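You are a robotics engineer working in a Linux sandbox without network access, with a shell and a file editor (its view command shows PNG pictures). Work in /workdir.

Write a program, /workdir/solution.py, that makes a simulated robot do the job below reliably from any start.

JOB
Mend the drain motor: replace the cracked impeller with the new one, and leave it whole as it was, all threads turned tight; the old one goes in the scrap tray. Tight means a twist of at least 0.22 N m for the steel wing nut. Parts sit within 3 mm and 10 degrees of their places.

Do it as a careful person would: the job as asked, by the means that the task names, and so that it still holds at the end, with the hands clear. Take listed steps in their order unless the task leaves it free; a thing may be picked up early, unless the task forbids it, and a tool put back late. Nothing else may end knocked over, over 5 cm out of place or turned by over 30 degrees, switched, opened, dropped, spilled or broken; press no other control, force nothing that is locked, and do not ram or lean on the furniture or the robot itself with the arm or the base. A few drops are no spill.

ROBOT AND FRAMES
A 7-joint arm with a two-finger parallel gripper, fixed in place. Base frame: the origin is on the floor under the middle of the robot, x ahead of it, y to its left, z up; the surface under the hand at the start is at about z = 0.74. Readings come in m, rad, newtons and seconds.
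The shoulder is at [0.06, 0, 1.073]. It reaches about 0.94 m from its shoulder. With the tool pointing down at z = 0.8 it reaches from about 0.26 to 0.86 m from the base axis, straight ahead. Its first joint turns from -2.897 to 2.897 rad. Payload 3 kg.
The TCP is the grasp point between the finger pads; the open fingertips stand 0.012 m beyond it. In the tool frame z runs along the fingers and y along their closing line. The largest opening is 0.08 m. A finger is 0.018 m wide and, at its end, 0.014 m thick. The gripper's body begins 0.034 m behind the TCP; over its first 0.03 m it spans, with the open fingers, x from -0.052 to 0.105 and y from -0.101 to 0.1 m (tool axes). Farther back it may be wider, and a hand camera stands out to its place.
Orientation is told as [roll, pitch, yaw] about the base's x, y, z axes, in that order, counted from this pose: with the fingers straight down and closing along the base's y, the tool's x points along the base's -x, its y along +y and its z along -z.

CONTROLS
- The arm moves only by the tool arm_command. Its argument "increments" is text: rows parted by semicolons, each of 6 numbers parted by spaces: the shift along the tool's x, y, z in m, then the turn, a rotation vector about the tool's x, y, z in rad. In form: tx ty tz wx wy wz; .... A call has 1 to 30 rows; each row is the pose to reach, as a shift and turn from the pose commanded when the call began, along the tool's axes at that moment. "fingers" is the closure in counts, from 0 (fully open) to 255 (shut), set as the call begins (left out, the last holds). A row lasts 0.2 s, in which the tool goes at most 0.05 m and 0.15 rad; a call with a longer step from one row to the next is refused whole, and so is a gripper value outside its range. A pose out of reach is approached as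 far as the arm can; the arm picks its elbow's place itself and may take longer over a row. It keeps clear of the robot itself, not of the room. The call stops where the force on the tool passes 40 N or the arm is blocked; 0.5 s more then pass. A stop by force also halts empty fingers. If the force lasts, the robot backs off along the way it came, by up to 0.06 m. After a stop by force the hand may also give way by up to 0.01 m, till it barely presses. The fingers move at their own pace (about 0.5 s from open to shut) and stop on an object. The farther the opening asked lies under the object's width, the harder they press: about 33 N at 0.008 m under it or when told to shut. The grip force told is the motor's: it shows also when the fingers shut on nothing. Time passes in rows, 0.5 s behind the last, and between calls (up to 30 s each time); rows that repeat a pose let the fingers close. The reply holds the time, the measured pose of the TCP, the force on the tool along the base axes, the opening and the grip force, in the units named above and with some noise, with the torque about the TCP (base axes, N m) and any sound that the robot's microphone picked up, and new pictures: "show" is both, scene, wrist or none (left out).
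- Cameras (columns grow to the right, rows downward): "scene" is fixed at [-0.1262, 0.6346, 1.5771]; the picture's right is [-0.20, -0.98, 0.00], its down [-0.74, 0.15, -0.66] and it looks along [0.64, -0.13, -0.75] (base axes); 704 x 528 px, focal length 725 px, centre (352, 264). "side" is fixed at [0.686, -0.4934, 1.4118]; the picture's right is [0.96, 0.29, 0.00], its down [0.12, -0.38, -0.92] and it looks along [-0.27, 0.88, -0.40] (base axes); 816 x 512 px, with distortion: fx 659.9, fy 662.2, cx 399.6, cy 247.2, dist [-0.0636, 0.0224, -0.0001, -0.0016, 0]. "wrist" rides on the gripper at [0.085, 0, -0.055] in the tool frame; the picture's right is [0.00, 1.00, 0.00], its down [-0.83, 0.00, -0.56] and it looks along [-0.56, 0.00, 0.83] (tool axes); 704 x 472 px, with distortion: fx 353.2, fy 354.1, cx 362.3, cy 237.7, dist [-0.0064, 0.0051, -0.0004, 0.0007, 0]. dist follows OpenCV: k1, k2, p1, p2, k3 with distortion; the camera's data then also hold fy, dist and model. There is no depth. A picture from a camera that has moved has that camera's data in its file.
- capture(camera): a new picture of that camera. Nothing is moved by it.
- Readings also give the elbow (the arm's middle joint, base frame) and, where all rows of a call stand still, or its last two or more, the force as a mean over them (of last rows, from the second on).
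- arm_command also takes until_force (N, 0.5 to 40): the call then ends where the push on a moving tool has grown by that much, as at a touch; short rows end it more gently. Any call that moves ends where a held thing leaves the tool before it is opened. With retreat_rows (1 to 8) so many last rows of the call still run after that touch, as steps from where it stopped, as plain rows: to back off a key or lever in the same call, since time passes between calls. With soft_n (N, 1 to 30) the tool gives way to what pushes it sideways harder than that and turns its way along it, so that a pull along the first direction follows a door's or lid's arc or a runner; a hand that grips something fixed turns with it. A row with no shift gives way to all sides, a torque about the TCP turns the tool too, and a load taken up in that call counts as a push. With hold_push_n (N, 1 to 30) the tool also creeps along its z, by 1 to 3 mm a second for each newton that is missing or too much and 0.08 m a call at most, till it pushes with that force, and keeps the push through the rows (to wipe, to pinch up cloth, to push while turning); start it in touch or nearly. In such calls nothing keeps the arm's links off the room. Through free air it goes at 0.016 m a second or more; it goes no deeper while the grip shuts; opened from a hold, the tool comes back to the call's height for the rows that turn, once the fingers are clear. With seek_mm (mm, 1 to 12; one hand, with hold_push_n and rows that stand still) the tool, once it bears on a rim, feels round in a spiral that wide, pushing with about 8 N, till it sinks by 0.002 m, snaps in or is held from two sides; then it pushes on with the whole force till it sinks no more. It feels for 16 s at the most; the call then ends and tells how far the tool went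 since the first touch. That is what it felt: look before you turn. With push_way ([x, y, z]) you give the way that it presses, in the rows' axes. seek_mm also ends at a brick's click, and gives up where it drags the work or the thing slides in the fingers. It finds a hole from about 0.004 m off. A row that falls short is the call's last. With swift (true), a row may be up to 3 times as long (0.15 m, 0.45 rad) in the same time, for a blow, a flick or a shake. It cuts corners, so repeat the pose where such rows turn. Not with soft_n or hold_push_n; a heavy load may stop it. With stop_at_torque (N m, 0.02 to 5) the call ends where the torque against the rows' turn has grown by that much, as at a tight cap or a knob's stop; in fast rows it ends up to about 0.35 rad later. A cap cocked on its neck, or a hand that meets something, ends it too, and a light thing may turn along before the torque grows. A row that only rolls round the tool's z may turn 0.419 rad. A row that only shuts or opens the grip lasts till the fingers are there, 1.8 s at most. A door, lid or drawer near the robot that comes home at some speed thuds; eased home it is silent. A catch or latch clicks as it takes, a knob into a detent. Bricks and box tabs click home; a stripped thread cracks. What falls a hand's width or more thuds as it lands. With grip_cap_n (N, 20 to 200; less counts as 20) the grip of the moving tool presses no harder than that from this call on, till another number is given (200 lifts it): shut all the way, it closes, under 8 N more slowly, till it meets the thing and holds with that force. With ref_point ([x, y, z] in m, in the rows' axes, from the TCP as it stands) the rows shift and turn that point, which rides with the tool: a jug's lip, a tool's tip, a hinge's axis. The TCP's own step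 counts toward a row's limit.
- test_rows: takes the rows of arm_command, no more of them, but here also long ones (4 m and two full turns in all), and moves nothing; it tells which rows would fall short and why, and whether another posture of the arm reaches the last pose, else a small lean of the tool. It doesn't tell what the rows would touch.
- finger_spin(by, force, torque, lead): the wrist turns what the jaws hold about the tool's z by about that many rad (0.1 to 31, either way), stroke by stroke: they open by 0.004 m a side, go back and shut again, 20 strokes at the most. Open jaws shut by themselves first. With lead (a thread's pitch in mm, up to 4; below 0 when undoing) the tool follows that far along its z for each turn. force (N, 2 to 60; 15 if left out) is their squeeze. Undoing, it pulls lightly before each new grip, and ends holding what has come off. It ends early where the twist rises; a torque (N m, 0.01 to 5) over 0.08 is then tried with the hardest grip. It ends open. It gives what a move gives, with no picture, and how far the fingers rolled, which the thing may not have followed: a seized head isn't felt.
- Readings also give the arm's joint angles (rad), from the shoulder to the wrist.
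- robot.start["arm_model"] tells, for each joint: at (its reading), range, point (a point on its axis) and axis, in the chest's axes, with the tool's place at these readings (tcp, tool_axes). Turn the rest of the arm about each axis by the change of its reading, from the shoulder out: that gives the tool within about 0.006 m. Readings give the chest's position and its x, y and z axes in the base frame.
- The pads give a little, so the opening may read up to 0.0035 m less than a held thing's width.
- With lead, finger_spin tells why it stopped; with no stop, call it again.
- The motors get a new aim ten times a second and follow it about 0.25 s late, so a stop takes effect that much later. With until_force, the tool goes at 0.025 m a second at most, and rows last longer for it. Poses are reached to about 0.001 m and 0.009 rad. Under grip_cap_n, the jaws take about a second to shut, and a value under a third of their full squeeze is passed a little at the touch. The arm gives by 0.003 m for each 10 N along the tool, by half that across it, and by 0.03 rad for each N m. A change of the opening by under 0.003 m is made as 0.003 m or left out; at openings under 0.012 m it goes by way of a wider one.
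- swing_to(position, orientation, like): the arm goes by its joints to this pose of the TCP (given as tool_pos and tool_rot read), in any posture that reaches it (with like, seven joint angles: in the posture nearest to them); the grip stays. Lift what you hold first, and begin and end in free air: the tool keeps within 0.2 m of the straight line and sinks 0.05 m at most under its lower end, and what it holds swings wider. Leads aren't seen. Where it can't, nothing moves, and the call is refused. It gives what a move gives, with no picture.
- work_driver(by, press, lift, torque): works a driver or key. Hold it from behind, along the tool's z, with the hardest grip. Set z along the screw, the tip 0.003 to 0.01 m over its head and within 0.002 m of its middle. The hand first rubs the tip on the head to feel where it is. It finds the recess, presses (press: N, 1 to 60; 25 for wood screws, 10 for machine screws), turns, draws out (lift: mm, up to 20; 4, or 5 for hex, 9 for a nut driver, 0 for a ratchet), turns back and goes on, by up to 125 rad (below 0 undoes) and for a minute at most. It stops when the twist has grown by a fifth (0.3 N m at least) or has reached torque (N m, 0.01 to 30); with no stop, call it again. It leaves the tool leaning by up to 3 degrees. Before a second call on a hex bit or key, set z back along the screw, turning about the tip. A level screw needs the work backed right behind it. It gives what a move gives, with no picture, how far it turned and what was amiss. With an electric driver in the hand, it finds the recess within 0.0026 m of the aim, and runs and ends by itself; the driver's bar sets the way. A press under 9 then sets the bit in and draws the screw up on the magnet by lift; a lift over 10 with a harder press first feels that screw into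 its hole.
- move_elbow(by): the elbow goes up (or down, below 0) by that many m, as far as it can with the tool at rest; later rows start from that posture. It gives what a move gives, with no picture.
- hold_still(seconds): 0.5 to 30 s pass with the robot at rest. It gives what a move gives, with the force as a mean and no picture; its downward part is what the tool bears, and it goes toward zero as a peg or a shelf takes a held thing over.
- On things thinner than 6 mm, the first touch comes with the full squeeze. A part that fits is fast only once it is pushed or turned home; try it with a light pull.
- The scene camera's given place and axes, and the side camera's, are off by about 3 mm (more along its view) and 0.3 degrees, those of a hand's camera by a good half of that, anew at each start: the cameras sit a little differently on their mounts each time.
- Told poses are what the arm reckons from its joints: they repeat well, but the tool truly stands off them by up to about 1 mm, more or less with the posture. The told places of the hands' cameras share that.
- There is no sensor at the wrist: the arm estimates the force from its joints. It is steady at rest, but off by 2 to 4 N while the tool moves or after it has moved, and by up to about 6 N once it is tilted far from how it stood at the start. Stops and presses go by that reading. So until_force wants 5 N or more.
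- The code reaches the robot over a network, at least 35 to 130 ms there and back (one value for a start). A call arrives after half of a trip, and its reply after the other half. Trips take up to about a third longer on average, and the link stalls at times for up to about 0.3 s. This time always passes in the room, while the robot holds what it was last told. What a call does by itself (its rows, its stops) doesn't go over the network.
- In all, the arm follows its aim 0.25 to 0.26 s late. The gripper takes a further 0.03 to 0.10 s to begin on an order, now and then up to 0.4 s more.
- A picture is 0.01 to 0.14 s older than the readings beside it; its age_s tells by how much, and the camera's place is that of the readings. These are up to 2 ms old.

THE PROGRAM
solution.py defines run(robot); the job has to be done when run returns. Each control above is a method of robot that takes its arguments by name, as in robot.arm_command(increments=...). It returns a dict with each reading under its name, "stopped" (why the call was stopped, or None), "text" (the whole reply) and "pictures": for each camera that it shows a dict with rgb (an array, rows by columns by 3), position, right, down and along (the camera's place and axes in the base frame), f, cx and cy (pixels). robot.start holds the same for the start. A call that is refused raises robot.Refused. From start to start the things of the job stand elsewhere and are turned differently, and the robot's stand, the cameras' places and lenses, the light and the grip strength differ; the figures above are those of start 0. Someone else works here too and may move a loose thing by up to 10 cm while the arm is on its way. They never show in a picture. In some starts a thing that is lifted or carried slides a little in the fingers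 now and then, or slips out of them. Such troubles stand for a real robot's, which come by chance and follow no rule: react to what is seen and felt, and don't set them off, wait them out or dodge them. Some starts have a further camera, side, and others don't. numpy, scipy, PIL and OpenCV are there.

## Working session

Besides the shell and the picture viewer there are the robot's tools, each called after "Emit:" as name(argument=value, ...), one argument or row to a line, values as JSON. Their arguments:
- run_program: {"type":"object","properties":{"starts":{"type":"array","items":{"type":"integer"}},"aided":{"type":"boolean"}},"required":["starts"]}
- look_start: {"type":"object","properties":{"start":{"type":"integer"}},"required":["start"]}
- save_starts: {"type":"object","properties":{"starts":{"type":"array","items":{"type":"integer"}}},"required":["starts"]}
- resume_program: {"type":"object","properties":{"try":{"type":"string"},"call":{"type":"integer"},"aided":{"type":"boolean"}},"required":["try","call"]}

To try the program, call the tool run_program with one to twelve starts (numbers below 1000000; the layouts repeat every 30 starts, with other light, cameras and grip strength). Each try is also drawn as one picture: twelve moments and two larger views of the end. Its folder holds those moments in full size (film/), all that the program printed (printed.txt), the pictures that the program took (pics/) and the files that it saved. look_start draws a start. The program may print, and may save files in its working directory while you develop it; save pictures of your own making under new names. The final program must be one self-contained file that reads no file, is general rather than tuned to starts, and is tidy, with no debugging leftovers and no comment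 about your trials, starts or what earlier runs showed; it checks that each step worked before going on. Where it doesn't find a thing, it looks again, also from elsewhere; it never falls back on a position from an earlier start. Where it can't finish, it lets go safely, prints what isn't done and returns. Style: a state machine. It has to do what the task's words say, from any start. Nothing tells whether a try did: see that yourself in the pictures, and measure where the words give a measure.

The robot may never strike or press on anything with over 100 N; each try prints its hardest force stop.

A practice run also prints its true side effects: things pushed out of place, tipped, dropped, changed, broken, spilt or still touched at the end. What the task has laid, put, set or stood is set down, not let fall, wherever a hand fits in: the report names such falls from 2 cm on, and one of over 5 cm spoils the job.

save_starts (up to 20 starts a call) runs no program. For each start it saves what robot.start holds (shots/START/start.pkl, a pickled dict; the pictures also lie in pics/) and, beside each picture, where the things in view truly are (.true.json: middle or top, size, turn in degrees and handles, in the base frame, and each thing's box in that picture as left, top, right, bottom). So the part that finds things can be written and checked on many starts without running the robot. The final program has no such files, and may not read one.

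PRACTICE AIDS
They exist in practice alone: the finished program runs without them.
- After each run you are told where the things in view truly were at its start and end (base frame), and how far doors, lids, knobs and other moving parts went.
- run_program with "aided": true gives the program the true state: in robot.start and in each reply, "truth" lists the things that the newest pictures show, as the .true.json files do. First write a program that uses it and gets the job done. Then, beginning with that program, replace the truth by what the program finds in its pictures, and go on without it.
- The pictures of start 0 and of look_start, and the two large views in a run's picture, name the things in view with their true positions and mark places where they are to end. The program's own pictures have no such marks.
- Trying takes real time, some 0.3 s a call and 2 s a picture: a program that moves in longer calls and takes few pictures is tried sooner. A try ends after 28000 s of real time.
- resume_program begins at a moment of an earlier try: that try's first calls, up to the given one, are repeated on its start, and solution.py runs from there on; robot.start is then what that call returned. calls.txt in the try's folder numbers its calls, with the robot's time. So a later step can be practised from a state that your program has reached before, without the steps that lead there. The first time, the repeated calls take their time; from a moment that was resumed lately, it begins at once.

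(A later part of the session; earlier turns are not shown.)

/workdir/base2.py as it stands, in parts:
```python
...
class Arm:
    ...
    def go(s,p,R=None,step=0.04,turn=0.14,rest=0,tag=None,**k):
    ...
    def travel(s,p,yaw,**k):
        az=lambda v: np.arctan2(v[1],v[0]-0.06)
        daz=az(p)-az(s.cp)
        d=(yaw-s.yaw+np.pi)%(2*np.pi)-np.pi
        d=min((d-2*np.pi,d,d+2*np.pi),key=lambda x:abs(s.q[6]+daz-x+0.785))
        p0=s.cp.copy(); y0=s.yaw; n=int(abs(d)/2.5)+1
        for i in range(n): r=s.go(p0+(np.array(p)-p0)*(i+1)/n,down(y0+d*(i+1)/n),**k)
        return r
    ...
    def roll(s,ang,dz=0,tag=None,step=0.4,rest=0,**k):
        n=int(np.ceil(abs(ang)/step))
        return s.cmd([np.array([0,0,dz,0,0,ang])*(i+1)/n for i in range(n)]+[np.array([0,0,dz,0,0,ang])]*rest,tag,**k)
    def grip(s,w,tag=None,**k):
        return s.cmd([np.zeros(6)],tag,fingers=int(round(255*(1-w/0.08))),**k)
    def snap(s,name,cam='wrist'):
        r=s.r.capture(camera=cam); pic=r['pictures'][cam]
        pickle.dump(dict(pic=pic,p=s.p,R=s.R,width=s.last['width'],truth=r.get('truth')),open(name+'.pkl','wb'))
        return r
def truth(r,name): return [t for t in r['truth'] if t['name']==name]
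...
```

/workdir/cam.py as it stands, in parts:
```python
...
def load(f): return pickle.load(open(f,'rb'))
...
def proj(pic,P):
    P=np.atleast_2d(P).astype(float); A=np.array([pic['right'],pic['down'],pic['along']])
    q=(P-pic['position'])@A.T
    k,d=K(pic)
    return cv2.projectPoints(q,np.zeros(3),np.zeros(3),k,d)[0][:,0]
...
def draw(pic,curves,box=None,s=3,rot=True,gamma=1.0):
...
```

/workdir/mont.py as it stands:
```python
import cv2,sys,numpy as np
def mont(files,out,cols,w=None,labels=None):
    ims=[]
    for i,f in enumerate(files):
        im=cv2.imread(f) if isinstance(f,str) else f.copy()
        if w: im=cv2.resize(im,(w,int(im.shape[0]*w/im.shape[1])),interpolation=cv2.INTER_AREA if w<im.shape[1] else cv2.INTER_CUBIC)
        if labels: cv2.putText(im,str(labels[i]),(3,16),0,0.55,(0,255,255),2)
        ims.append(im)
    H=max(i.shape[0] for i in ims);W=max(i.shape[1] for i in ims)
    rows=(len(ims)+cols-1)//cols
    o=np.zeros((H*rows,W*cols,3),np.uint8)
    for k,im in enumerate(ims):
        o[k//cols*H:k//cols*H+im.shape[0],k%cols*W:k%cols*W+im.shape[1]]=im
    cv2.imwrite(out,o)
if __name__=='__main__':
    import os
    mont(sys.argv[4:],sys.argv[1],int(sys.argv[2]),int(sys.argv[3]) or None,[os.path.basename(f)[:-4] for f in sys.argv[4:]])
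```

```bash
cd /workdir; d=$(ls -d runs/* | tail -1); echo $d; grep -v '^-- up' $d/printed.txt | cut -c1-380 | head -70
```

```text
runs/009_start1
-- shut | time_s: 568.4;pos: [0.0777,0.4968,0.7551];rot: [0.0,0.0,0.784];force: [-1.4,-0.3,1.3];mean force: [-0.8,-0.25,0.69];torque: [0.03,-0.06,-0.07];width: 0.0133;fforce: 39.4
   truth steel wing nut [([0.036, 0.538, 0.75], -135.0, 0), ([0.221, 0.522, 0.891], 6.0, 0)]
test (2, 0)
-- touch | time_s: 580.6;pos: [0.2223,0.5233,0.8878];rot: [-0.002,-0.007,-3.033];force: [1.1,1.0,2.2];torque: [-0.17,0.12,0.01];width: 0.0133;fforce: 39.6;stopped in row 7: touch; 
   at 2.2627416997969187 -0.15866529894043416 0.8878
-- seek | time_s: 588.4;pos: [0.22,0.5219,0.8829];rot: [0.005,-0.006,-3.034];force: [0.7,0.3,2.4];mean force: [1.13,0.61,8.95];torque: [-0.08,0.12,0.13];width: 0.0133;fforce: 40.3;the tool went since the first touch: [-0.0023,-0.0016,-0.0049];stopped in row 5: it sank and bears again,or is held from two sides; the commanded pose is now the measured one
   at -0.3535533905932741 0.4777308041274865 0.8829
test (0, 1)
-- touch | time_s: 594.0;pos: [0.2202,0.5226,0.887];rot: [0.005,-0.008,-3.034];force: [-0.2,-0.6,0.0];torque: [0.02,0.03,0.1];width: 0.0133;fforce: 39.9;stopped in row 8: touch; 
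   at 0.2828427124745681 0.8312841947207018 0.887
-- seek | time_s: 600.1;pos: [0.22,0.5218,0.8829];rot: [0.0,-0.003,-3.033];force: [0.1,-0.4,2.5];mean force: [0.73,-1.04,8.58];torque: [0.02,0.03,0.15];width: 0.0133;fforce: 40.1;the tool went since the first touch: [0.0,-0.0001,-0.0001];stopped in row 5: it sank and bears again,or is held from two sides; the commanded pose is now the measured one
   at -0.42426406871192107 0.4070201260088395 0.8829
test (0, 0)
-- touch | time_s: 606.1;pos: [0.2202,0.5219,0.8832];rot: [0.0,-0.003,-3.033];force: [0.4,-0.1,0.6];torque: [-0.05,-0.12,0.22];width: 0.0133;fforce: 40.3;stopped in row 11: touch; 
   at -0.21213203435596056 0.3363094478901729 0.8832
-- seek | time_s: 610.0;pos: [0.2201,0.5219,0.8832];rot: [-0.005,-0.002,-3.04];force: [0.2,-0.2,0.4];mean force: [-0.72,-2.17,7.6];torque: [0.05,-0.22,0.2];width: 0.0133;fforce: 39.9;the tool went since the first touch: [0.0,0.0,0.0];stopped in row 5: it sank and bears again,or is held from two sides; the commanded pose is now the measured one
   at -0.28284271247462717 0.4070201260088395 0.8832
   truth steel wing nut [([0.036, 0.538, 0.75], -135.0, 0), ([0.221, 0.522, 0.878], 6.0, 0)]
-- press | time_s: 611.3;pos: [0.2201,0.5219,0.8832];rot: [-0.005,-0.002,-3.04];force: [0.0,-1.4,2.9];mean force: [-0.08,-1.49,3.03];torque: [0.02,-0.21,0.22];width: 0.0133;fforce: 39.4
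-- turn0 | time_s: 613.8;pos: [0.2209,0.5219,0.8826];rot: [0.0,-0.003,0.098];force: [2.1,-1.5,4.1];torque: [-0.11,-0.06,-0.11];width: 0.0133;fforce: 40.3
   pull 0 rise 0.0000
-- turn1 | time_s: 622.9;pos: [0.2211,0.5219,0.881];rot: [-0.002,0.0,0.095];force: [1.1,-0.3,0.9];torque: [-0.01,-0.08,0.11];width: 0.0133;fforce: 39.9
   pull 1 rise 0.0001
-- turn2 | time_s: 632.4;pos: [0.221,0.5221,0.8802];rot: [-0.002,0.0,0.099];force: [2.4,-0.1,1.3];torque: [-0.11,0.0,0.2];width: 0.0133;fforce: 39.8
-- turn3 | time_s: 639.5;pos: [0.2212,0.522,0.8798];rot: [-0.002,-0.004,0.092];force: [1.5,2.7,1.2];torque: [-0.09,0.06,0.07];width: 0.0133;fforce: 40.5
-- turn4 | time_s: 646.5;pos: [0.2214,0.5221,0.8791];rot: [0.0,-0.004,0.096];force: [2.9,2.3,1.7];torque: [0.06,-0.12,0.16];width: 0.0133;fforce: 39.9
-- turn5 | time_s: 654.2;pos: [0.221,0.5219,0.8793];rot: [0.0,0.0,0.096];force: [2.9,-0.1,1.5];torque: [-0.06,-0.08,0.16];width: 0.0133;fforce: 40.1
-- turn6 | time_s: 661.3;pos: [0.2211,0.5219,0.8779];rot: [0.0,-0.005,0.094];force: [2.6,1.6,-0.5];torque: [-0.19,0.14,0.03];width: 0.0133;fforce: 39.5
-- turn7 | time_s: 668.4;pos: [0.2211,0.5219,0.8777];rot: [0.0,-0.003,0.098];force: [2.1,-0.2,0.0];torque: [0.05,-0.06,-0.01];width: 0.0133;fforce: 40.2
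-- turn8 | time_s: 675.4;pos: [0.2212,0.5219,0.8775];rot: [0.0,0.0,0.1];force: [1.6,0.0,-0.1];torque: [-0.19,-0.05,0.12];width: 0.0133;fforce: 40.1
-- turn9 | time_s: 682.7;pos: [0.2209,0.5221,0.8765];rot: [0.0,-0.005,0.099];force: [3.7,0.4,0.7];torque: [-0.22,0.26,0.1];width: 0.0133;fforce: 39.9
-- turn10 | time_s: 694.4;pos: [0.2208,0.522,0.8765];rot: [-0.003,-0.004,0.101];force: [3.2,-1.6,0.3];torque: [-0.17,-0.08,0.07];width: 0.0133;fforce: 40.9
-- turn11 | time_s: 705.8;pos: [0.2206,0.522,0.8758];rot: [0.002,0.002,0.103];force: [-0.1,-0.4,2.6];torque: [-0.11,-0.15,0.3];width: 0.0133;fforce: 39.8
-- turn12 | time_s: 712.6;pos: [0.22,0.5222,0.8758];rot: [0.0,0.005,2.573];force: [-0.2,-0.5,1.1];torque: [0.05,-0.05,0.12];width: 0.0133;fforce: 40.0;stopped in row 8: the torque grew by the amount asked; the commanded pose is now the measured one
   truth steel wing nut [([0.036, 0.538, 0.75], -135.0, 0), ([0.221, 0.522, 0.872], -32.0, 0)]
-- hold | time_s: 714.3;pos: [0.22,0.5222,0.8759];rot: [0.0,0.005,2.576];force: [0.6,-0.2,0.9];mean force: [0.22,-0.88,1.39];torque: [0.0,-0.03,0.2];width: 0.0133;fforce: 40.3
-- more | time_s: 715.6;pos: [0.2198,0.5224,0.8759];rot: [0.0,0.005,2.525];force: [0.7,0.9,1.6];mean force: [0.64,-0.18,1.7];torque: [-0.12,0.02,0.39];width: 0.0133;fforce: 40.1
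-- more | time_s: 716.8;pos: [0.2198,0.5225,0.876];rot: [0.0,0.005,2.468];force: [-0.9,-0.6,1.8];mean force: [-0.07,0.24,1.25];torque: [-0.05,-0.09,0.19];width: 0.0133;fforce: 40.2
-- more | time_s: 718.0;pos: [0.2199,0.5225,0.8759];rot: [0.0,0.005,2.407];force: [0.6,-0.8,0.5];mean force: [0.96,-0.2,0.23];torque: [-0.09,0.05,0.36];width: 0.0137;fforce: 40.0
-- more | time_s: 719.2;pos: [0.22,0.5225,0.8759];rot: [0.0,0.005,2.342];force: [2.4,1.3,0.4];mean force: [1.23,-0.29,0.74];torque: [-0.16,-0.01,0.12];width: 0.0137;fforce: 40.1
-- more | time_s: 720.5;pos: [0.2199,0.5226,0.8759];rot: [0.0,0.005,2.283];force: [0.8,1.3,0.3];mean force: [-0.23,-0.54,0.66];torque: [-0.11,-0.16,0.27];width: 0.0137;fforce: 39.8
-- more | time_s: 721.7;pos: [0.2199,0.5227,0.8759];rot: [0.0,0.005,2.22];force: [1.7,1.5,0.8];mean force: [1.03,0.41,1.22];torque: [-0.14,0.05,0.17];width: 0.0141;fforce: 40.3
   truth steel wing nut [([0.036, 0.538, 0.75], -135.0, 0), ([0.221, 0.522, 0.872], -34.0, 0)]
```

```bash
cd /workdir; awk '$2>705' runs/009_start1/calls.txt
cat > e7.py <<'E'
def tq(a,robot,n=4):
    v=[robot.hold_still(seconds=0.5)['wrist_torque'][2] for i in range(n)]
    return 'tz %.3f sd %.3f'%(np.mean(v),np.std(v))
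def run(robot):
    a=Arm(robot)
    print(robot.hold_still(seconds=2)['text'])
    print(tq(a,robot,8))
    for k in range(16):
        r=a.roll(0.07,rest=1)
        extra={k:v for k,v in r.items() if 'sound' in k or 'hear' in k}
        t=tq(a,robot)
        n=[t_ for t_ in truth(robot.capture(camera='wrist'),'steel wing nut') if t_['centre'][2]>0.8] if k%2 else []
        print(k,'yaw %.1f'%(np.degrees(r['tool_rot'][2])-180),r['width'],t,[x['yaw'] for x in n],extra)
    a.grip(0.03); print('open',tq(a,robot,8))
    a.go(a.cp+0.02*Z); a.roll(0.3); print('free +',tq(a,robot,8)); a.roll(-0.3); print('free -',tq(a,robot,8))
    a.roll(0.05); print('free +',tq(a,robot,8)); a.roll(0.05); print('free +',tq(a,robot,8))
E
cat base2.py e7.py > solution.py
```

```text
394 705.8 s arm_command
395 709.5 s arm_command
396 710.5 s arm_command
397 712.6 s arm_command
398 712.7 s capture
399 714.3 s hold_still
400 715.6 s arm_command
401 716.8 s arm_command
402 718.0 s arm_command
403 719.2 s arm_command
404 720.5 s arm_command
405 721.7 s arm_command
406 721.8 s capture
```

Emit:
resume_program(
  try="runs/009_start1",
  call=397,
  aided=true,
)

```text
start 1: the program ran to its end; ended at 863 s after 143 calls; force stops 0; side effects: none; picture: runs/010_start1/film.png
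truly, at the start (base frame, m): new impeller middle [0.46, 0.402, 0.754], turned 177.0 degrees; impeller cover middle [0.25, 0.469, 0.859], turned -45.0 degrees; steel wing nut middle [0.221, 0.522, 0.872], turned -45.0 degrees; steel wing nut middle [0.303, 0.44, 0.872], turned -45.0 degrees; scrap tray top [0.378, 0.315, 0.744], turned -45.0 degrees; feed board middle [0.523, 0.163, 0.746], turned 45.0 degrees; feed board middle [0.576, 0.11, 0.746], turned 45.0 degrees; scrap tray middle [0.378, 0.315, 0.754], turned -45.0 degrees; pressure bar middle [0.622, 0.064, 0.747], turned 45.0 degrees; wringer leaflet middle [0.816, 0.3, 0.873], turned -45.0 degrees
truly, at the end (base frame, m): impeller cover middle [0.25, 0.47, 0.859], turned -45.0 degrees; steel wing nut middle [0.036, 0.538, 0.75], turned -135.0 degrees; steel wing nut middle [0.221, 0.522, 0.872], turned -65.0 degrees; cracked impeller middle [0.379, 0.316, 0.758], turned -45.0 degrees; scrap tray top [0.378, 0.315, 0.744], turned -45.0 degrees; drain motor leaflet middle [0.449, 0.661, 0.873], turned -47.0 degrees; scrap tray middle [0.378, 0.315, 0.754], turned -45.0 degrees
-- None | time_s: 712.6;pos: [0.22,0.5224,0.8759];rot: [0.0,0.005,2.573];force: [-0.2,-0.5,1.1];torque: [0.05,-0.05,0.12];width: 0.0133;fforce: 39.8;stopped in row 8: the torque grew by the amount asked; the commanded pose is now the measured one
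time_s: 715.2
tool_pos: [0.22, 0.5224, 0.876]
tool_rot: [0.0, 0.005, 2.578]
force: [-0.1, -2.6, 2.3]
mean force: [0.25, -0.93, 1.45]
wrist_torque: [0.06, -0.2, 0.26]
width: 0.0133
finger_force: 40.4
joint angles: [1.401, 0.3, -0.124, 2.236, 0.056, 0.611, -1.34]
elbow: [0.099, 0.1669, 1.3509]
chest position: [0.0001, 0.0, 1.0728]
chest axes: [[1.0, 0.0, 0.0], [0.0, 1.0, 0.0], [0.0, 0.0, 1.0]]
tz 0.239 sd 0.042
0 yaw -36.0 0.0133 tz 0.245 sd 0.043 [] {}
1 yaw -40.0 0.0133 tz 0.432 sd 0.047 [-34.0] {}
2 yaw -43.7 0.0137 tz 0.487 sd 0.047 [] {}
3 yaw -48.1 0.0137 tz 0.305 sd 0.025 [-35.0] {}
4 yaw -51.9 0.0141 tz 0.318 sd 0.013 [] {}
5 yaw -56.0 0.0141 tz 0.223 sd 0.044 [-35.0] {}
6 yaw -60.2 0.0141 tz 0.065 sd 0.021 [] {}
7 yaw -64.0 0.0141 tz 0.162 sd 0.031 [-35.0] {}
8 yaw -67.9 0.0141 tz 0.265 sd 0.046 [] {}
9 yaw -71.8 0.0141 tz 0.338 sd 0.037 [-42.0] {}
10 yaw -75.7 0.0141 tz 0.250 sd 0.076 [] {}
11 yaw -79.4 0.0141 tz 0.338 sd 0.106 [-49.0] {}
12 yaw -83.4 0.0141 tz 0.380 sd 0.089 [] {}
13 yaw -87.5 0.0141 tz 0.738 sd 0.109 [-57.0] {}
14 yaw -91.3 0.0141 tz 0.627 sd 0.105 [] {}
15 yaw -95.3 0.0141 tz 0.613 sd 0.095 [-65.0] {}
open tz 0.106 sd 0.010
free + tz 0.230 sd 0.012
free - tz -0.004 sd 0.009
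free + tz -0.054 sd 0.007
free + tz -0.080 sd 0.017
```

```bash
cd /workdir; d=$(ls -d runs/* | tail -1); echo $d; grep -v '^-- up' $d/printed.txt | cut -c1-380 | head -70
```

```text
runs/010_start1
-- None | time_s: 712.6;pos: [0.22,0.5224,0.8759];rot: [0.0,0.005,2.573];force: [-0.2,-0.5,1.1];torque: [0.05,-0.05,0.12];width: 0.0133;fforce: 39.8;stopped in row 8: the torque grew by the amount asked; the commanded pose is now the measured one
time_s: 715.2
tool_pos: [0.22, 0.5224, 0.876]
tool_rot: [0.0, 0.005, 2.578]
force: [-0.1, -2.6, 2.3]
mean force: [0.25, -0.93, 1.45]
wrist_torque: [0.06, -0.2, 0.26]
width: 0.0133
finger_force: 40.4
joint angles: [1.401, 0.3, -0.124, 2.236, 0.056, 0.611, -1.34]
elbow: [0.099, 0.1669, 1.3509]
chest position: [0.0001, 0.0, 1.0728]
chest axes: [[1.0, 0.0, 0.0], [0.0, 1.0, 0.0], [0.0, 0.0, 1.0]]
tz 0.239 sd 0.042
0 yaw -36.0 0.0133 tz 0.245 sd 0.043 [] {}
1 yaw -40.0 0.0133 tz 0.432 sd 0.047 [-34.0] {}
2 yaw -43.7 0.0137 tz 0.487 sd 0.047 [] {}
3 yaw -48.1 0.0137 tz 0.305 sd 0.025 [-35.0] {}
4 yaw -51.9 0.0141 tz 0.318 sd 0.013 [] {}
5 yaw -56.0 0.0141 tz 0.223 sd 0.044 [-35.0] {}
6 yaw -60.2 0.0141 tz 0.065 sd 0.021 [] {}
7 yaw -64.0 0.0141 tz 0.162 sd 0.031 [-35.0] {}
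8 yaw -67.9 0.0141 tz 0.265 sd 0.046 [] {}
9 yaw -71.8 0.0141 tz 0.338 sd 0.037 [-42.0] {}
10 yaw -75.7 0.0141 tz 0.250 sd 0.076 [] {}
11 yaw -79.4 0.0141 tz 0.338 sd 0.106 [-49.0] {}
12 yaw -83.4 0.0141 tz 0.380 sd 0.089 [] {}
13 yaw -87.5 0.0141 tz 0.738 sd 0.109 [-57.0] {}
14 yaw -91.3 0.0141 tz 0.627 sd 0.105 [] {}
15 yaw -95.3 0.0141 tz 0.613 sd 0.095 [-65.0] {}
open tz 0.106 sd 0.010
free + tz 0.230 sd 0.012
free - tz -0.004 sd 0.009
free + tz -0.054 sd 0.007
free + tz -0.080 sd 0.017
```

```bash
cd /workdir; cat > e8.py <<'E'
def run(robot):
    a=Arm(robot)
    y0=a.yaw
    for k in range(48):
        r=a.roll(0.05,rest=1)
        extra=[l for l in r['text'].split('\n') if 'sound' in l or 'hear' in l or 'crack' in l]
        t=robot.hold_still(seconds=0.5)['wrist_torque'][2]
        n=[t_ for t_ in truth(robot.capture(camera='wrist'),'steel wing nut') if t_['centre'][2]>0.8] if k%3==2 else []
        print(k,'yaw %.1f'%((np.degrees(r['tool_rot'][2]))-180),'lag %.3f'%(r['tool_rot'][2]-a.yaw),r['width'],r['wrist_torque'][2],t,[x['yaw'] for x in n],extra)
E
cat base2.py e8.py > solution.py
```

```text
(no output)
```

Emit:
resume_program(
  try="runs/009_start1",
  call=397,
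  aided=true,
)

```text
start 1: the program ran to its end; ended at 817 s after 112 calls; force stops 0; side effects: pump nut1 is still touched; picture: runs/011_start1/film.png
truly, at the start (base frame, m): new impeller middle [0.46, 0.402, 0.754], turned 177.0 degrees; impeller cover middle [0.25, 0.469, 0.859], turned -45.0 degrees; steel wing nut middle [0.221, 0.522, 0.872], turned -45.0 degrees; steel wing nut middle [0.303, 0.44, 0.872], turned -45.0 degrees; scrap tray top [0.378, 0.315, 0.744], turned -45.0 degrees; feed board middle [0.523, 0.163, 0.746], turned 45.0 degrees; feed board middle [0.576, 0.11, 0.746], turned 45.0 degrees; scrap tray middle [0.378, 0.315, 0.754], turned -45.0 degrees; pressure bar middle [0.622, 0.064, 0.747], turned 45.0 degrees; wringer leaflet middle [0.816, 0.3, 0.873], turned -45.0 degrees
truly, at the end (base frame, m): impeller cover middle [0.249, 0.47, 0.859], turned -45.0 degrees; steel wing nut middle [0.036, 0.538, 0.75], turned -135.0 degrees; steel wing nut middle [0.221, 0.522, 0.872], turned -124.0 degrees; cracked impeller middle [0.379, 0.316, 0.758], turned -45.0 degrees; scrap tray top [0.378, 0.315, 0.744], turned -45.0 degrees; drain motor leaflet middle [0.449, 0.661, 0.873], turned -47.0 degrees; scrap tray middle [0.378, 0.315, 0.754], turned -45.0 degrees
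224,0.8759];rot: [0.0,0.005,2.573];force: [-0.2,-0.5,1.1];torque: [0.05,-0.05,0.12];width: 0.0133;fforce: 39.8;stopped in row 8: the torque grew by the amount asked; the commanded pose is now the measured one
0 yaw -34.8 lag 0.011 0.0133 0.5 0.36 [] []
1 yaw -37.6 lag 0.012 0.0133 0.47 0.33 [] []
2 yaw -40.4 lag 0.013 0.0133 0.36 0.25 [-34.0] []
3 yaw -43.4 lag 0.011 0.0137 0.42 0.35 [] []
4 yaw -46.0 lag 0.016 0.0137 0.3 0.2 [] []
5 yaw -49.2 lag 0.010 0.0137 0.52 0.53 [-34.0] []
6 yaw -51.9 lag 0.013 0.0141 0.43 0.35 [] []
7 yaw -54.8 lag 0.012 0.0141 0.22 0.21 [] []
8 yaw -57.7 lag 0.011 0.0141 0.29 0.17 [-35.0] []
9 yaw -60.6 lag 0.011 0.0141 0.18 0.08 [] []
10 yaw -63.3 lag 0.014 0.0141 0.3 0.28 [] []
11 yaw -65.9 lag 0.019 0.0141 0.51 0.47 [-36.0] []
12 yaw -68.8 lag 0.018 0.0141 0.44 0.36 [] []
13 yaw -71.7 lag 0.017 0.0141 0.42 0.4 [] []
14 yaw -74.3 lag 0.022 0.0141 0.56 0.38 [-44.0] []
15 yaw -77.2 lag 0.021 0.0141 0.57 0.45 [] []
16 yaw -79.9 lag 0.024 0.0141 0.49 0.48 [] []
17 yaw -82.6 lag 0.027 0.0141 0.64 0.59 [-52.0] []
18 yaw -85.6 lag 0.025 0.0141 0.71 0.56 [] []
19 yaw -88.3 lag 0.027 0.0141 0.71 0.65 [] []
20 yaw -91.2 lag 0.027 0.0141 0.65 0.7 [-60.0] []
21 yaw -94.0 lag 0.028 0.0141 0.82 0.67 [] []
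22 yaw -96.8 lag 0.029 0.0144 0.87 0.8 [] []
23 yaw -99.4 lag 0.034 0.0144 0.96 0.8 [-68.0] []
24 yaw -102.4 lag 0.031 0.0144 0.89 0.59 [] []
25 yaw -105.1 lag 0.034 0.0144 0.94 0.73 [] []
26 yaw -107.7 lag 0.039 0.0144 1.09 0.93 [-76.0] []
27 yaw -110.4 lag 0.042 0.0144 0.94 0.74 [] []
28 yaw -113.3 lag 0.041 0.0144 1.11 0.91 [] []
29 yaw -116.3 lag 0.039 0.0144 1.2 0.99 [-84.0] []
30 yaw -119.1 lag 0.040 0.0144 1.15 1.09 [] []
31 yaw -121.7 lag 0.045 0.0144 1.15 1.0 [] []
32 yaw -124.4 lag 0.047 0.0148 1.21 1.07 [-92.0] []
33 yaw -127.4 lag 0.045 0.0148 1.31 1.13 [] []
34 yaw -130.2 lag 0.046 0.0148 1.43 1.23 [] []
35 yaw -132.9 lag 0.049 0.0156 1.31 1.14 [-98.0] []
36 yaw -135.7 lag 0.050 0.016 1.28 1.11 [] []
37 yaw -138.4 lag 0.053 0.0163 1.37 1.19 [] []
38 yaw -141.5 lag 0.049 0.0167 1.39 1.17 [-105.0] []
39 yaw -144.1 lag 0.053 0.0167 1.46 1.24 [] []
40 yaw -146.8 lag 0.057 0.0171 1.55 1.31 [] []
41 yaw -149.7 lag 0.056 0.0175 1.49 1.27 [-111.0] []
42 yaw -152.5 lag 0.057 0.0179 1.4 1.17 [] []
43 yaw -155.4 lag 0.056 0.0182 1.59 1.36 [] []
44 yaw -158.1 lag 0.059 0.0186 1.51 1.28 [-118.0] []
45 yaw -161.1 lag 0.057 0.019 1.64 1.4 [] []
46 yaw -163.6 lag 0.063 0.019 1.58 1.33 [] []
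47 yaw -166.3 lag 0.066 0.0194 1.67 1.35 [-124.0] []
```

```bash
cd /workdir; d=$(ls -d runs/* | tail -1); echo $d; grep -v '^-- up' $d/printed.txt | cut -c1-200 | head -18
```

```text
runs/011_start1
-- None | time_s: 712.6;pos: [0.22,0.5224,0.8759];rot: [0.0,0.005,2.573];force: [-0.2,-0.5,1.1];torque: [0.05,-0.05,0.12];width: 0.0133;fforce: 39.8;stopped in row 8: the torque grew by the amount ask
0 yaw -34.8 lag 0.011 0.0133 0.5 0.36 [] []
1 yaw -37.6 lag 0.012 0.0133 0.47 0.33 [] []
2 yaw -40.4 lag 0.013 0.0133 0.36 0.25 [-34.0] []
3 yaw -43.4 lag 0.011 0.0137 0.42 0.35 [] []
4 yaw -46.0 lag 0.016 0.0137 0.3 0.2 [] []
5 yaw -49.2 lag 0.010 0.0137 0.52 0.53 [-34.0] []
6 yaw -51.9 lag 0.013 0.0141 0.43 0.35 [] []
7 yaw -54.8 lag 0.012 0.0141 0.22 0.21 [] []
8 yaw -57.7 lag 0.011 0.0141 0.29 0.17 [-35.0] []
9 yaw -60.6 lag 0.011 0.0141 0.18 0.08 [] []
10 yaw -63.3 lag 0.014 0.0141 0.3 0.28 [] []
11 yaw -65.9 lag 0.019 0.0141 0.51 0.47 [-36.0] []
12 yaw -68.8 lag 0.018 0.0141 0.44 0.36 [] []
13 yaw -71.7 lag 0.017 0.0141 0.42 0.4 [] []
14 yaw -74.3 lag 0.022 0.0141 0.56 0.38 [-44.0] []
15 yaw -77.2 lag 0.021 0.0141 0.57 0.45 [] []
16 yaw -79.9 lag 0.024 0.0141 0.49 0.48 [] []
```

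```bash
cd /workdir; cat > e9.py <<'E'
def run(robot):
    a=Arm(robot)
    s=robot.start['pictures']['side']
    p=s['position']+0.42*s['along']-0.07*Z
    y=np.arctan2(s['along'][1],s['along'][0])
    a.go([0.5,0.1,1.2])
    for k in range(4):
        a.travel(p,y+k*np.pi/2-0.0,fingers=[0,150,150,150][k]); a.snap('hand%d'%k,'side'); print(a.q)
E
cat base2.py e9.py > solution.py
```

```text
(no output)
```

Emit:
run_program(
  starts=[0],
)

```text
start 0: the program ran to its end; ended at 20 s after 10 calls; force stops 0; side effects: none; picture: runs/012_start0/film.png
truly, at the start (base frame, m): new impeller middle [0.476, 0.635, 0.754], turned 53.0 degrees; impeller cover middle [0.356, 0.575, 0.859], turned -45.0 degrees; steel wing nut middle [0.327, 0.628, 0.872], turned -45.0 degrees; steel wing nut middle [0.409, 0.546, 0.872], turned -45.0 degrees; scrap tray top [0.541, 0.474, 0.744], turned 82.0 degrees
truly, at the end (base frame, m): new impeller middle [0.476, 0.635, 0.754], turned 53.0 degrees; impeller cover middle [0.356, 0.575, 0.859], turned -45.0 degrees; steel wing nut middle [0.327, 0.628, 0.872], turned -45.0 degrees; steel wing nut middle [0.409, 0.546, 0.872], turned -45.0 degrees; scrap tray top [0.541, 0.474, 0.744], turned 82.0 degrees
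[ 0.784 -0.188 -0.946  1.92  -0.155  1.339 -1.99 ]
[ 1.054 -0.307 -1.154  1.918 -0.286  1.36  -3.464]
[ 0.45  -0.136 -0.649  1.925 -0.084  1.326  1.108]
[ 0.609 -0.157 -0.791  1.927 -0.117  1.323 -0.447]
```

```bash
cd /workdir; d=$(ls -d runs/* | tail -1); python3 -c "
from cam import *
from mont import *
ims=[]
for k in range(4):
    d=load('$d/hand%d.pkl'%k); p,R=d['p'],d['R']
    cs=[]
    ax=1 if k%2==0 else 0
    for v in np.arange(-0.12,0.121,0.02):
        a=np.zeros((2,3)); a[:,ax]=v; a[:,2]=[0.02,-0.2]; cs.append(p+a@R.T)
    for v in np.arange(-0.2,0.021,0.02):
        a=np.zeros((2,3)); a[:,2]=v; a[:,ax]=[-0.12,0.12]; cs.append(p+a@R.T)
    ims.append(draw(d['pic'],cs,(170,30,630,430),2,rot=False,gamma=0.7))
mont(ims,'v/a.png',2)
"
```

```text
(no output)
```

View /workdir/v/a.png

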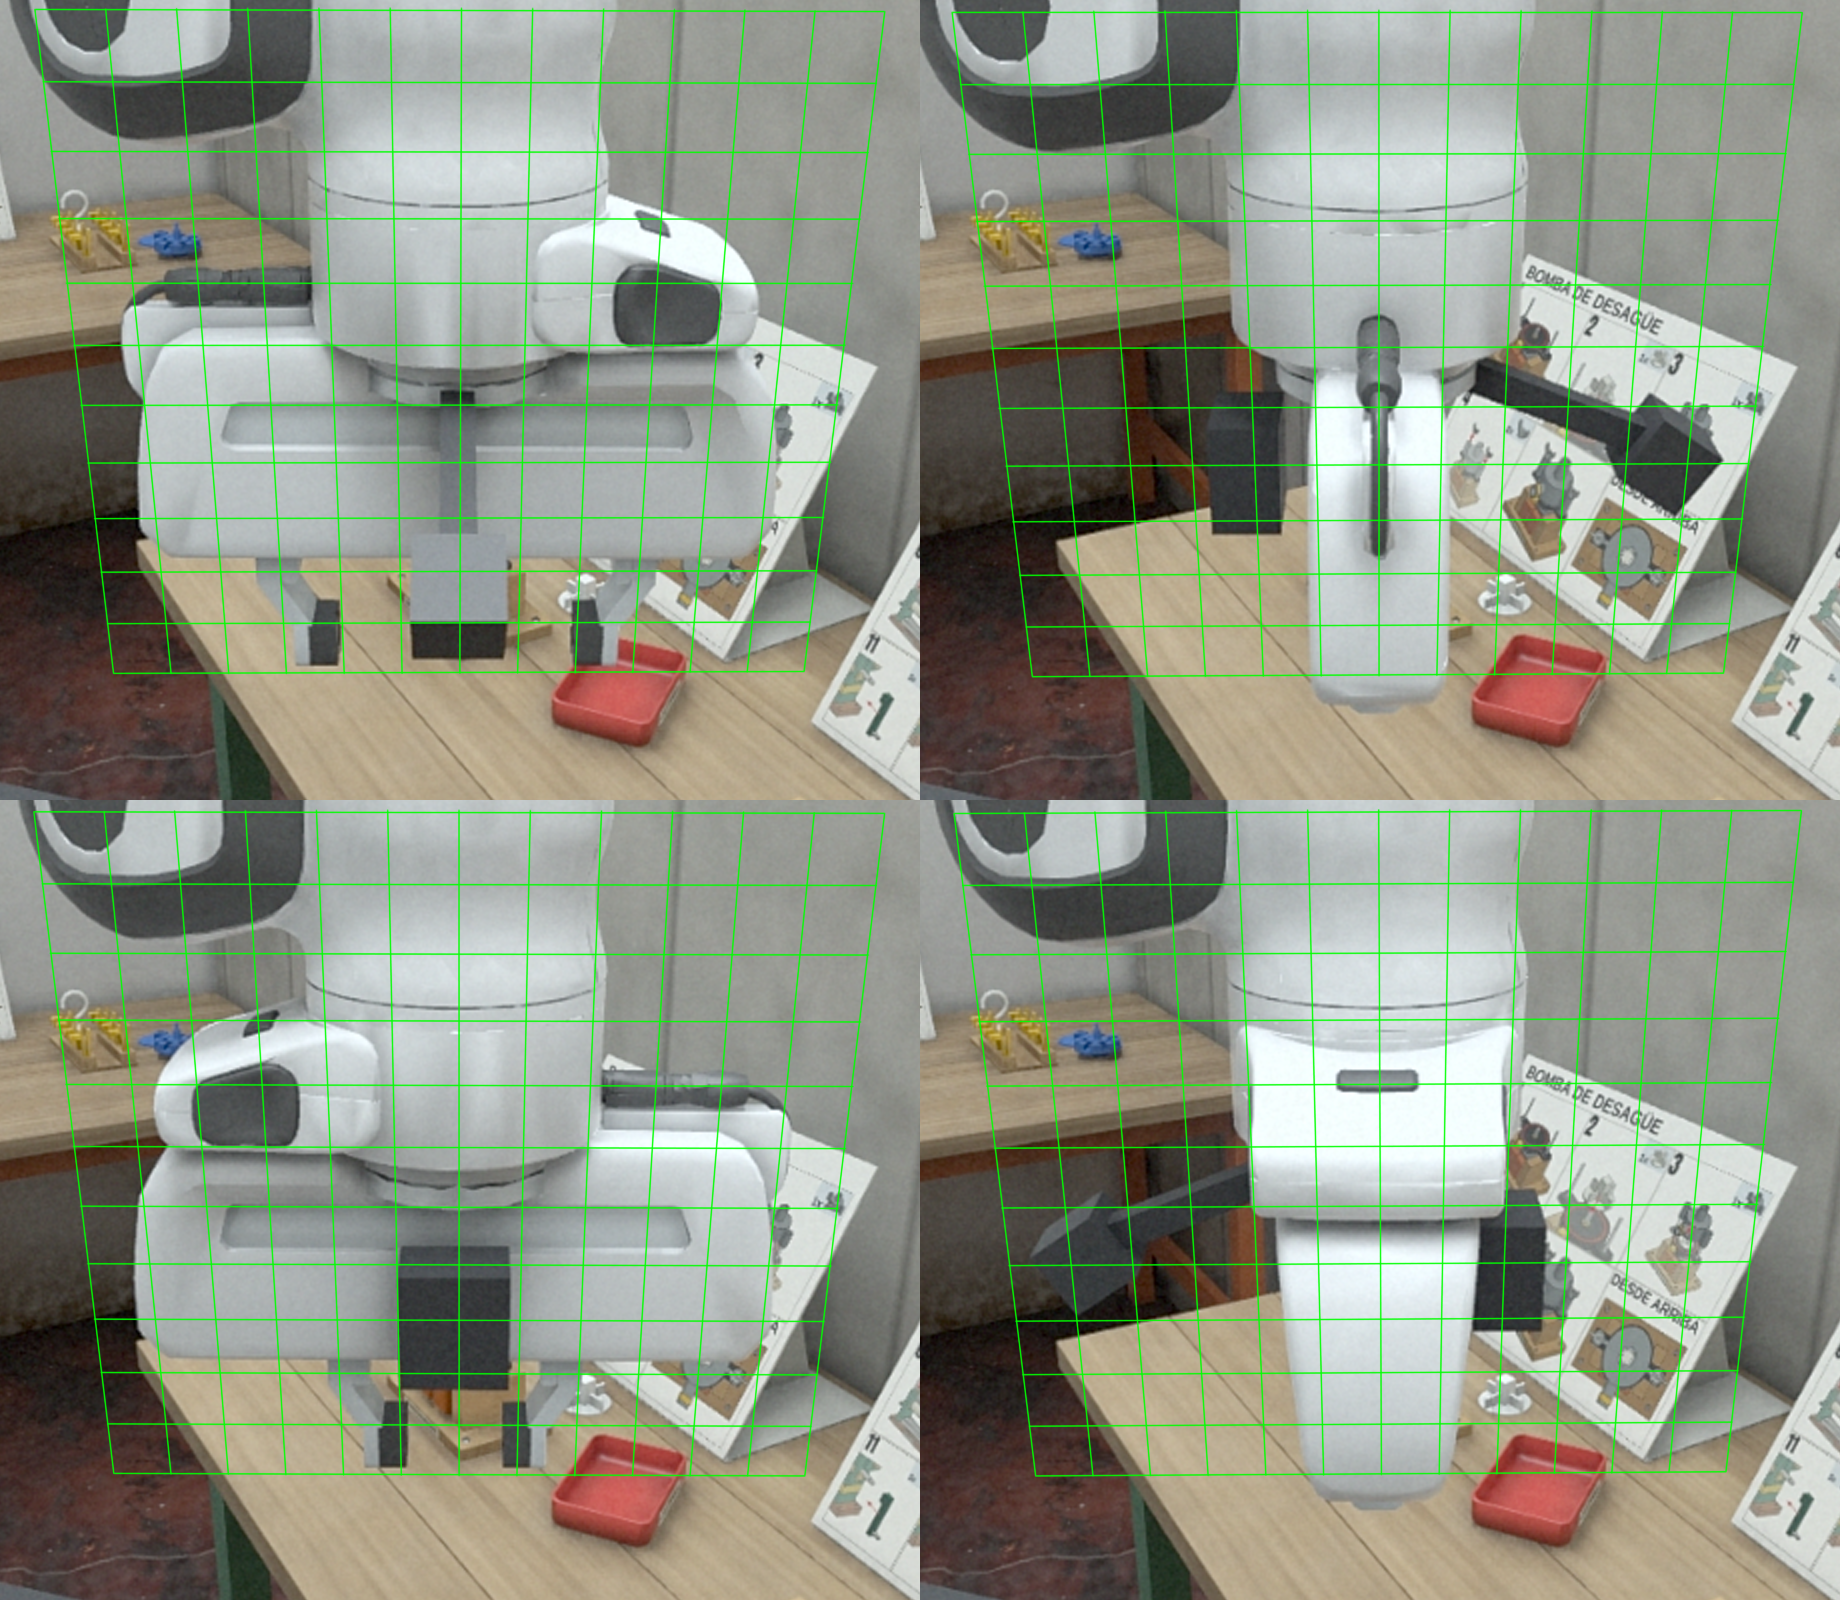

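```bash
cd /workdir; mkdir -p src; cat > src/a_head.py <<'E'
"""Mends the drain motor: swaps its cracked impeller for the new one.

The parts are found by matching edge models of them against camera pictures.
A state machine takes the pump apart, changes the impeller and builds the pump
up again; each state checks its result by sight or by feel.
"""
import cv2
import numpy as np
from scipy.spatial.transform import Rotation

MM = 0.001
UP = np.array([0.0, 0.0, 1.0])
E
cat > src/b_geom.py <<'E'


# ---------------------------------------------------------------- geometry

def pose(position=(0.0, 0.0, 0.0), yaw=0.0, rotvec=None):
    """A 4 x 4 pose from a position and either a yaw or a rotation vector."""
    matrix = np.eye(4)
    matrix[:3, :3] = Rotation.from_rotvec(yaw * UP if rotvec is None else rotvec).as_matrix()
    matrix[:3, 3] = position
    return matrix


def apply(matrix, points):
    return np.asarray(points) @ matrix[:3, :3].T + matrix[:3, 3]


def shifted(matrix, shift):
    return pose(shift) @ matrix


def yaw_of(matrix):
    return np.arctan2(matrix[1, 0], matrix[0, 0])


def wrap(angle, period=2 * np.pi):
    return (angle + period / 2) % period - period / 2


def unit(vectors):
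    return vectors / np.maximum(np.linalg.norm(vectors, axis=-1, keepdims=True), 1e-12)


class Prism:
    """A convex outline drawn out along one axis; lengths are given in mm."""

    def __init__(self, outline, low, high, axis=2, smooth=False, drawn=True):
        outline = np.asarray(outline, float) * MM
        order = np.roll([0, 1, 2], axis + 1)
        count = len(outline)
        bottom = np.c_[outline, np.full(count, low * MM)]
        top = np.c_[outline, np.full(count, high * MM)]
        side = np.roll(outline, -1, axis=0) - outline
        outward = np.c_[unit(np.c_[side[:, 1], -side[:, 0]]), np.zeros(count)]
        caps = np.tile(UP, (count, 1))
        self.corners = np.r_[bottom, top][:, order]
        self.normals = np.r_[outward, [UP, -UP]][:, order]
        self.offsets = np.r_[np.sum(outward * bottom, axis=1), high * MM, -low * MM]
        self.starts = np.r_[top, bottom, bottom][:, order]
        self.ends = np.r_[np.roll(top, -1, axis=0), np.roll(bottom, -1, axis=0), top][:, order]
        self.faces = np.stack([np.r_[outward, outward, outward][:, order],
                               np.r_[caps, -caps, np.roll(outward, 1, axis=0)][:, order]])
        self.sharp = np.r_[np.ones(2 * count, bool), np.full(count, not smooth)]
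        self.flat = high == low
        self.drawn = drawn

    def blocks(self, eye, points):
        """Which of the points this prism hides from the eye."""
        rays = points - eye
        rate = rays @ self.normals.T
        room = self.offsets - 0.25 * MM - self.normals @ eye
        cut = room / np.where(np.abs(rate) < 1e-12, 1e-12, rate)
        enter = np.where(rate < 0, cut, 0.0).max(axis=1)
        leave = np.where(rate < 0, 1.0, cut).min(axis=1)
        return enter < np.minimum(leave, 1.0)

    def distance(self, points):
        """A lower bound of the points' distance from the prism, below 0 inside it."""
        return (points @ self.normals.T - self.offsets).max(axis=-1)


def box(x, y, z, **options):
    return Prism([(x[0], y[0]), (x[1], y[0]), (x[1], y[1]), (x[0], y[1])], *z, **options)


def rod(radius, low, high, at=(0, 0), axis=2, **options):
    angles = np.linspace(0, 2 * np.pi, 32 if radius > 8 else 20, endpoint=False)
    return Prism(at + radius * np.c_[np.cos(angles), np.sin(angles)], low, high, axis, True, **options)


def disc(radius, height, at=(0, 0), axis=2):
    return rod(radius, height, height, at, axis)


class Shape:
    """A rigid part made of prisms, with sample points along its edges."""

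    def __init__(self, prisms, spacing):
        self.prisms = prisms
        self.solids = [prism for prism in prisms if not prism.flat]
        columns = []
        for prism in (prism for prism in prisms if prism.drawn):
            edges = np.arange(len(prism.starts) // (3 if prism.flat else 1))
            along = prism.ends - prism.starts
            lengths = np.linalg.norm(along[edges], axis=1)
            counts = np.maximum(1, np.round(lengths / (spacing * MM))).astype(int)
            index = np.repeat(edges, counts)
            share = np.concatenate([(np.arange(n) + 0.5) / n for n in counts])
            columns.append((prism.starts[index] + share[:, None] * along[index], unit(along[index]),
                            prism.faces[0, index], prism.faces[1, index], prism.sharp[index]))
        self.points, self.tangents, self.left, self.right, self.sharp = map(np.concatenate, zip(*columns))

    def hides(self, placed, eye, points):
        back = np.linalg.inv(placed)
        eye, points = apply(back, eye), apply(back, points)
        return np.any([solid.blocks(eye, points) for solid in self.solids], axis=0)

    def distance(self, placed, points):
        points = apply(np.linalg.inv(placed), points)
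        return np.min([solid.distance(points) for solid in self.solids], axis=0)

    def seen_edges(self, placed, eye, blockers=()):
        """Indices of the edge samples that show from the eye."""
        towards = apply(np.linalg.inv(placed), eye) - self.points
        left = np.sum(towards * self.left, axis=1) > 0
        right = np.sum(towards * self.right, axis=1) > 0
        index = np.flatnonzero(np.where(self.sharp, left | right, left != right))
        for shape, where in [(self, placed), *blockers]:
            index = index[~shape.hides(where, eye, apply(placed, self.points[index]))]
        return index
E
cat > dims.py <<'E'
exec(open('src/a_head.py').read()); exec(open('src/b_geom.py').read())
D=dict(bx=50,by=75,bz=12,scx=38,scy=63,scr=4.5,kx=28,ky0=33,ky1=55,kz=58,pr=41,pz0=76,pz=84,ax=10,ay=68,az0=78,sr=3,sy=58,sz=132.7,
 g0=29,g1=35,gz=84.2,br=6,bz2=85,sh=3,shz=104,tx0=-53,tx1=-39,ty=6,tz0=76,tz1=84,
 cr=38,cz=38,ir=14,ih=10,iz=70,er=9,ez=38,eh=3.6,web=3,orad=11,oz=20,ox=-70,yr=12.2,yx0=-64,yx1=-56,oh=7.5,
 nr=7,nz=11,nh=3.3,wt=1.5,w0=5,w1y=11,w1z=2,w2y=19,w2z=15,w3y=18,w3z=21,w4y=13,w4z=21,w5y=6,w5z=11,
 dr=26,dz=2,hs=7.5,hz=28,vt=1.25,vz=13,vr=26)
def stand(d):
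    g=type('o',(),d)
    P=[box((-g.bx,g.bx),(-g.by,g.by),(0,g.bz))]
    P+=[disc(g.scr,g.bz+0.5,(sx*g.scx,sy*g.scy)) for sx in(-1,1) for sy in(-1,1)]
    P+=[box((-g.kx,g.kx),(g.ky0,g.ky1),(g.bz,g.kz)),box((-g.kx,g.kx),(-g.ky1,-g.ky0),(g.bz,g.kz))]
    P+=[box((-36,30),(-33,33),(12,58),drawn=False)]
    P+=[rod(g.pr,g.pz0,g.pz),box((-g.ax,g.ax),(38,g.ay),(g.az0,g.pz)),box((-g.ax,g.ax),(-g.ay,-38),(g.az0,g.pz))]
    P+=[rod(g.sr,g.pz,g.sz,(0,s*g.sy)) for s in(-1,1)]
    P+=[disc(g.g0,g.gz),disc(g.g1,g.gz),disc(g.br,g.bz2),box((-g.sh,g.sh),(-g.sh,g.sh),(g.bz2,g.shz)),box((g.tx0,g.tx1),(-g.ty,g.ty),(g.tz0,g.tz1))]
    return P
def cover(d):
    g=type('o',(),d)
    P=[rod(g.cr,0,g.cz),rod(g.ir,g.cz,g.iz),disc(g.ih,g.iz)]
    for s in(-1,1): P+=[rod(g.er,0,g.ez,(0,s*58)),disc(g.eh,g.ez,(0,s*58)),box((-g.web,g.web),sorted((s*37,s*50)),(0,g.ez))]
    P+=[rod(g.orad,g.ox,-36,(0,g.oz),0),rod(g.yr,g.yx0,g.yx1,(0,g.oz),0)]
    return P
def nut(d):
    g=type('o',(),d)
    w=np.array([(g.w0,g.w1z),(g.w1y,g.w1z+2),(g.w2y,g.w2z),(g.w3y,g.w3z),(g.w4y,g.w4z),(g.w5y,g.w5z)])
    return [rod(g.nr,0,g.nz),disc(g.nh,g.nz),Prism(w,-g.wt,g.wt,0),Prism((w*[-1,1])[::-1],-g.wt,g.wt,0)]
def impeller(d):
    g=type('o',(),d)
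    P=[rod(g.dr,0,g.dz),box((-g.hs,g.hs),(-g.hs,g.hs),(g.dz,g.hz))]
    for s in(-1,1):
        r=sorted((s*g.hs,s*g.vr)); P+=[box(r,(-g.vt,g.vt),(g.dz,g.vz)),box((-g.vt,g.vt),r,(g.dz,g.vz))]
    return P
E
cat > ov.py <<'E'
from dims import *
import cam
from mont import mont
def overlay(pic,items,s=3,pad=15,gamma=0.8,rot=True,focus=None):
    im=(255*(pic['rgb'][:,:,::-1]/255.)**gamma).astype(np.uint8)
    im=cv2.resize(im,None,fx=s,fy=s,interpolation=cv2.INTER_CUBIC); U=[]
    for k,(sh,T) in enumerate(items):
        idx=sh.seen_edges(T,pic['position'],[x for j,x in enumerate(items) if j!=k])
        if len(idx)==0: continue
        uv=cam.proj(pic,apply(T,sh.points[idx]))
        if focus is None or k in focus: U.append(uv)
        for u in uv: cv2.circle(im,tuple(np.round((u*s-0.5)*16).astype(int)),16,(0,255,0),-1,cv2.LINE_AA,4)
    U=np.concatenate(U); lo=np.maximum(U.min(0)-pad,0).astype(int)*s; hi=(U.max(0)+pad).astype(int)*s
    im=im[lo[1]:hi[1],lo[0]:hi[0]]
    return cv2.rotate(im,cv2.ROTATE_180) if rot else im
if __name__=='__main__':
    T=pose((0.2616,0.4808,0.74),np.pi/4)
    S=Shape(stand(D),2);Cv=Shape(cover(D),2);N=Shape(nut(D),1)
    full=[(S,T),(Cv,T@pose((0,0,0.084))),(N,T@pose((0,0.058,0.122))),(N,T@pose((0,-0.058,0.122)))]
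    L=lambda f:cam.load('runs/'+f+'.pkl')['pic']
    mont([overlay(L('003_start1/c0'),full),overlay(L('003_start1/front'),full),overlay(L('007_start1/bare0'),full[:1]),overlay(L('007_start1/bare3'),full[:1],2)],'v/a.png',2)
E
python3 ov.py
```

```text
(no output)
```

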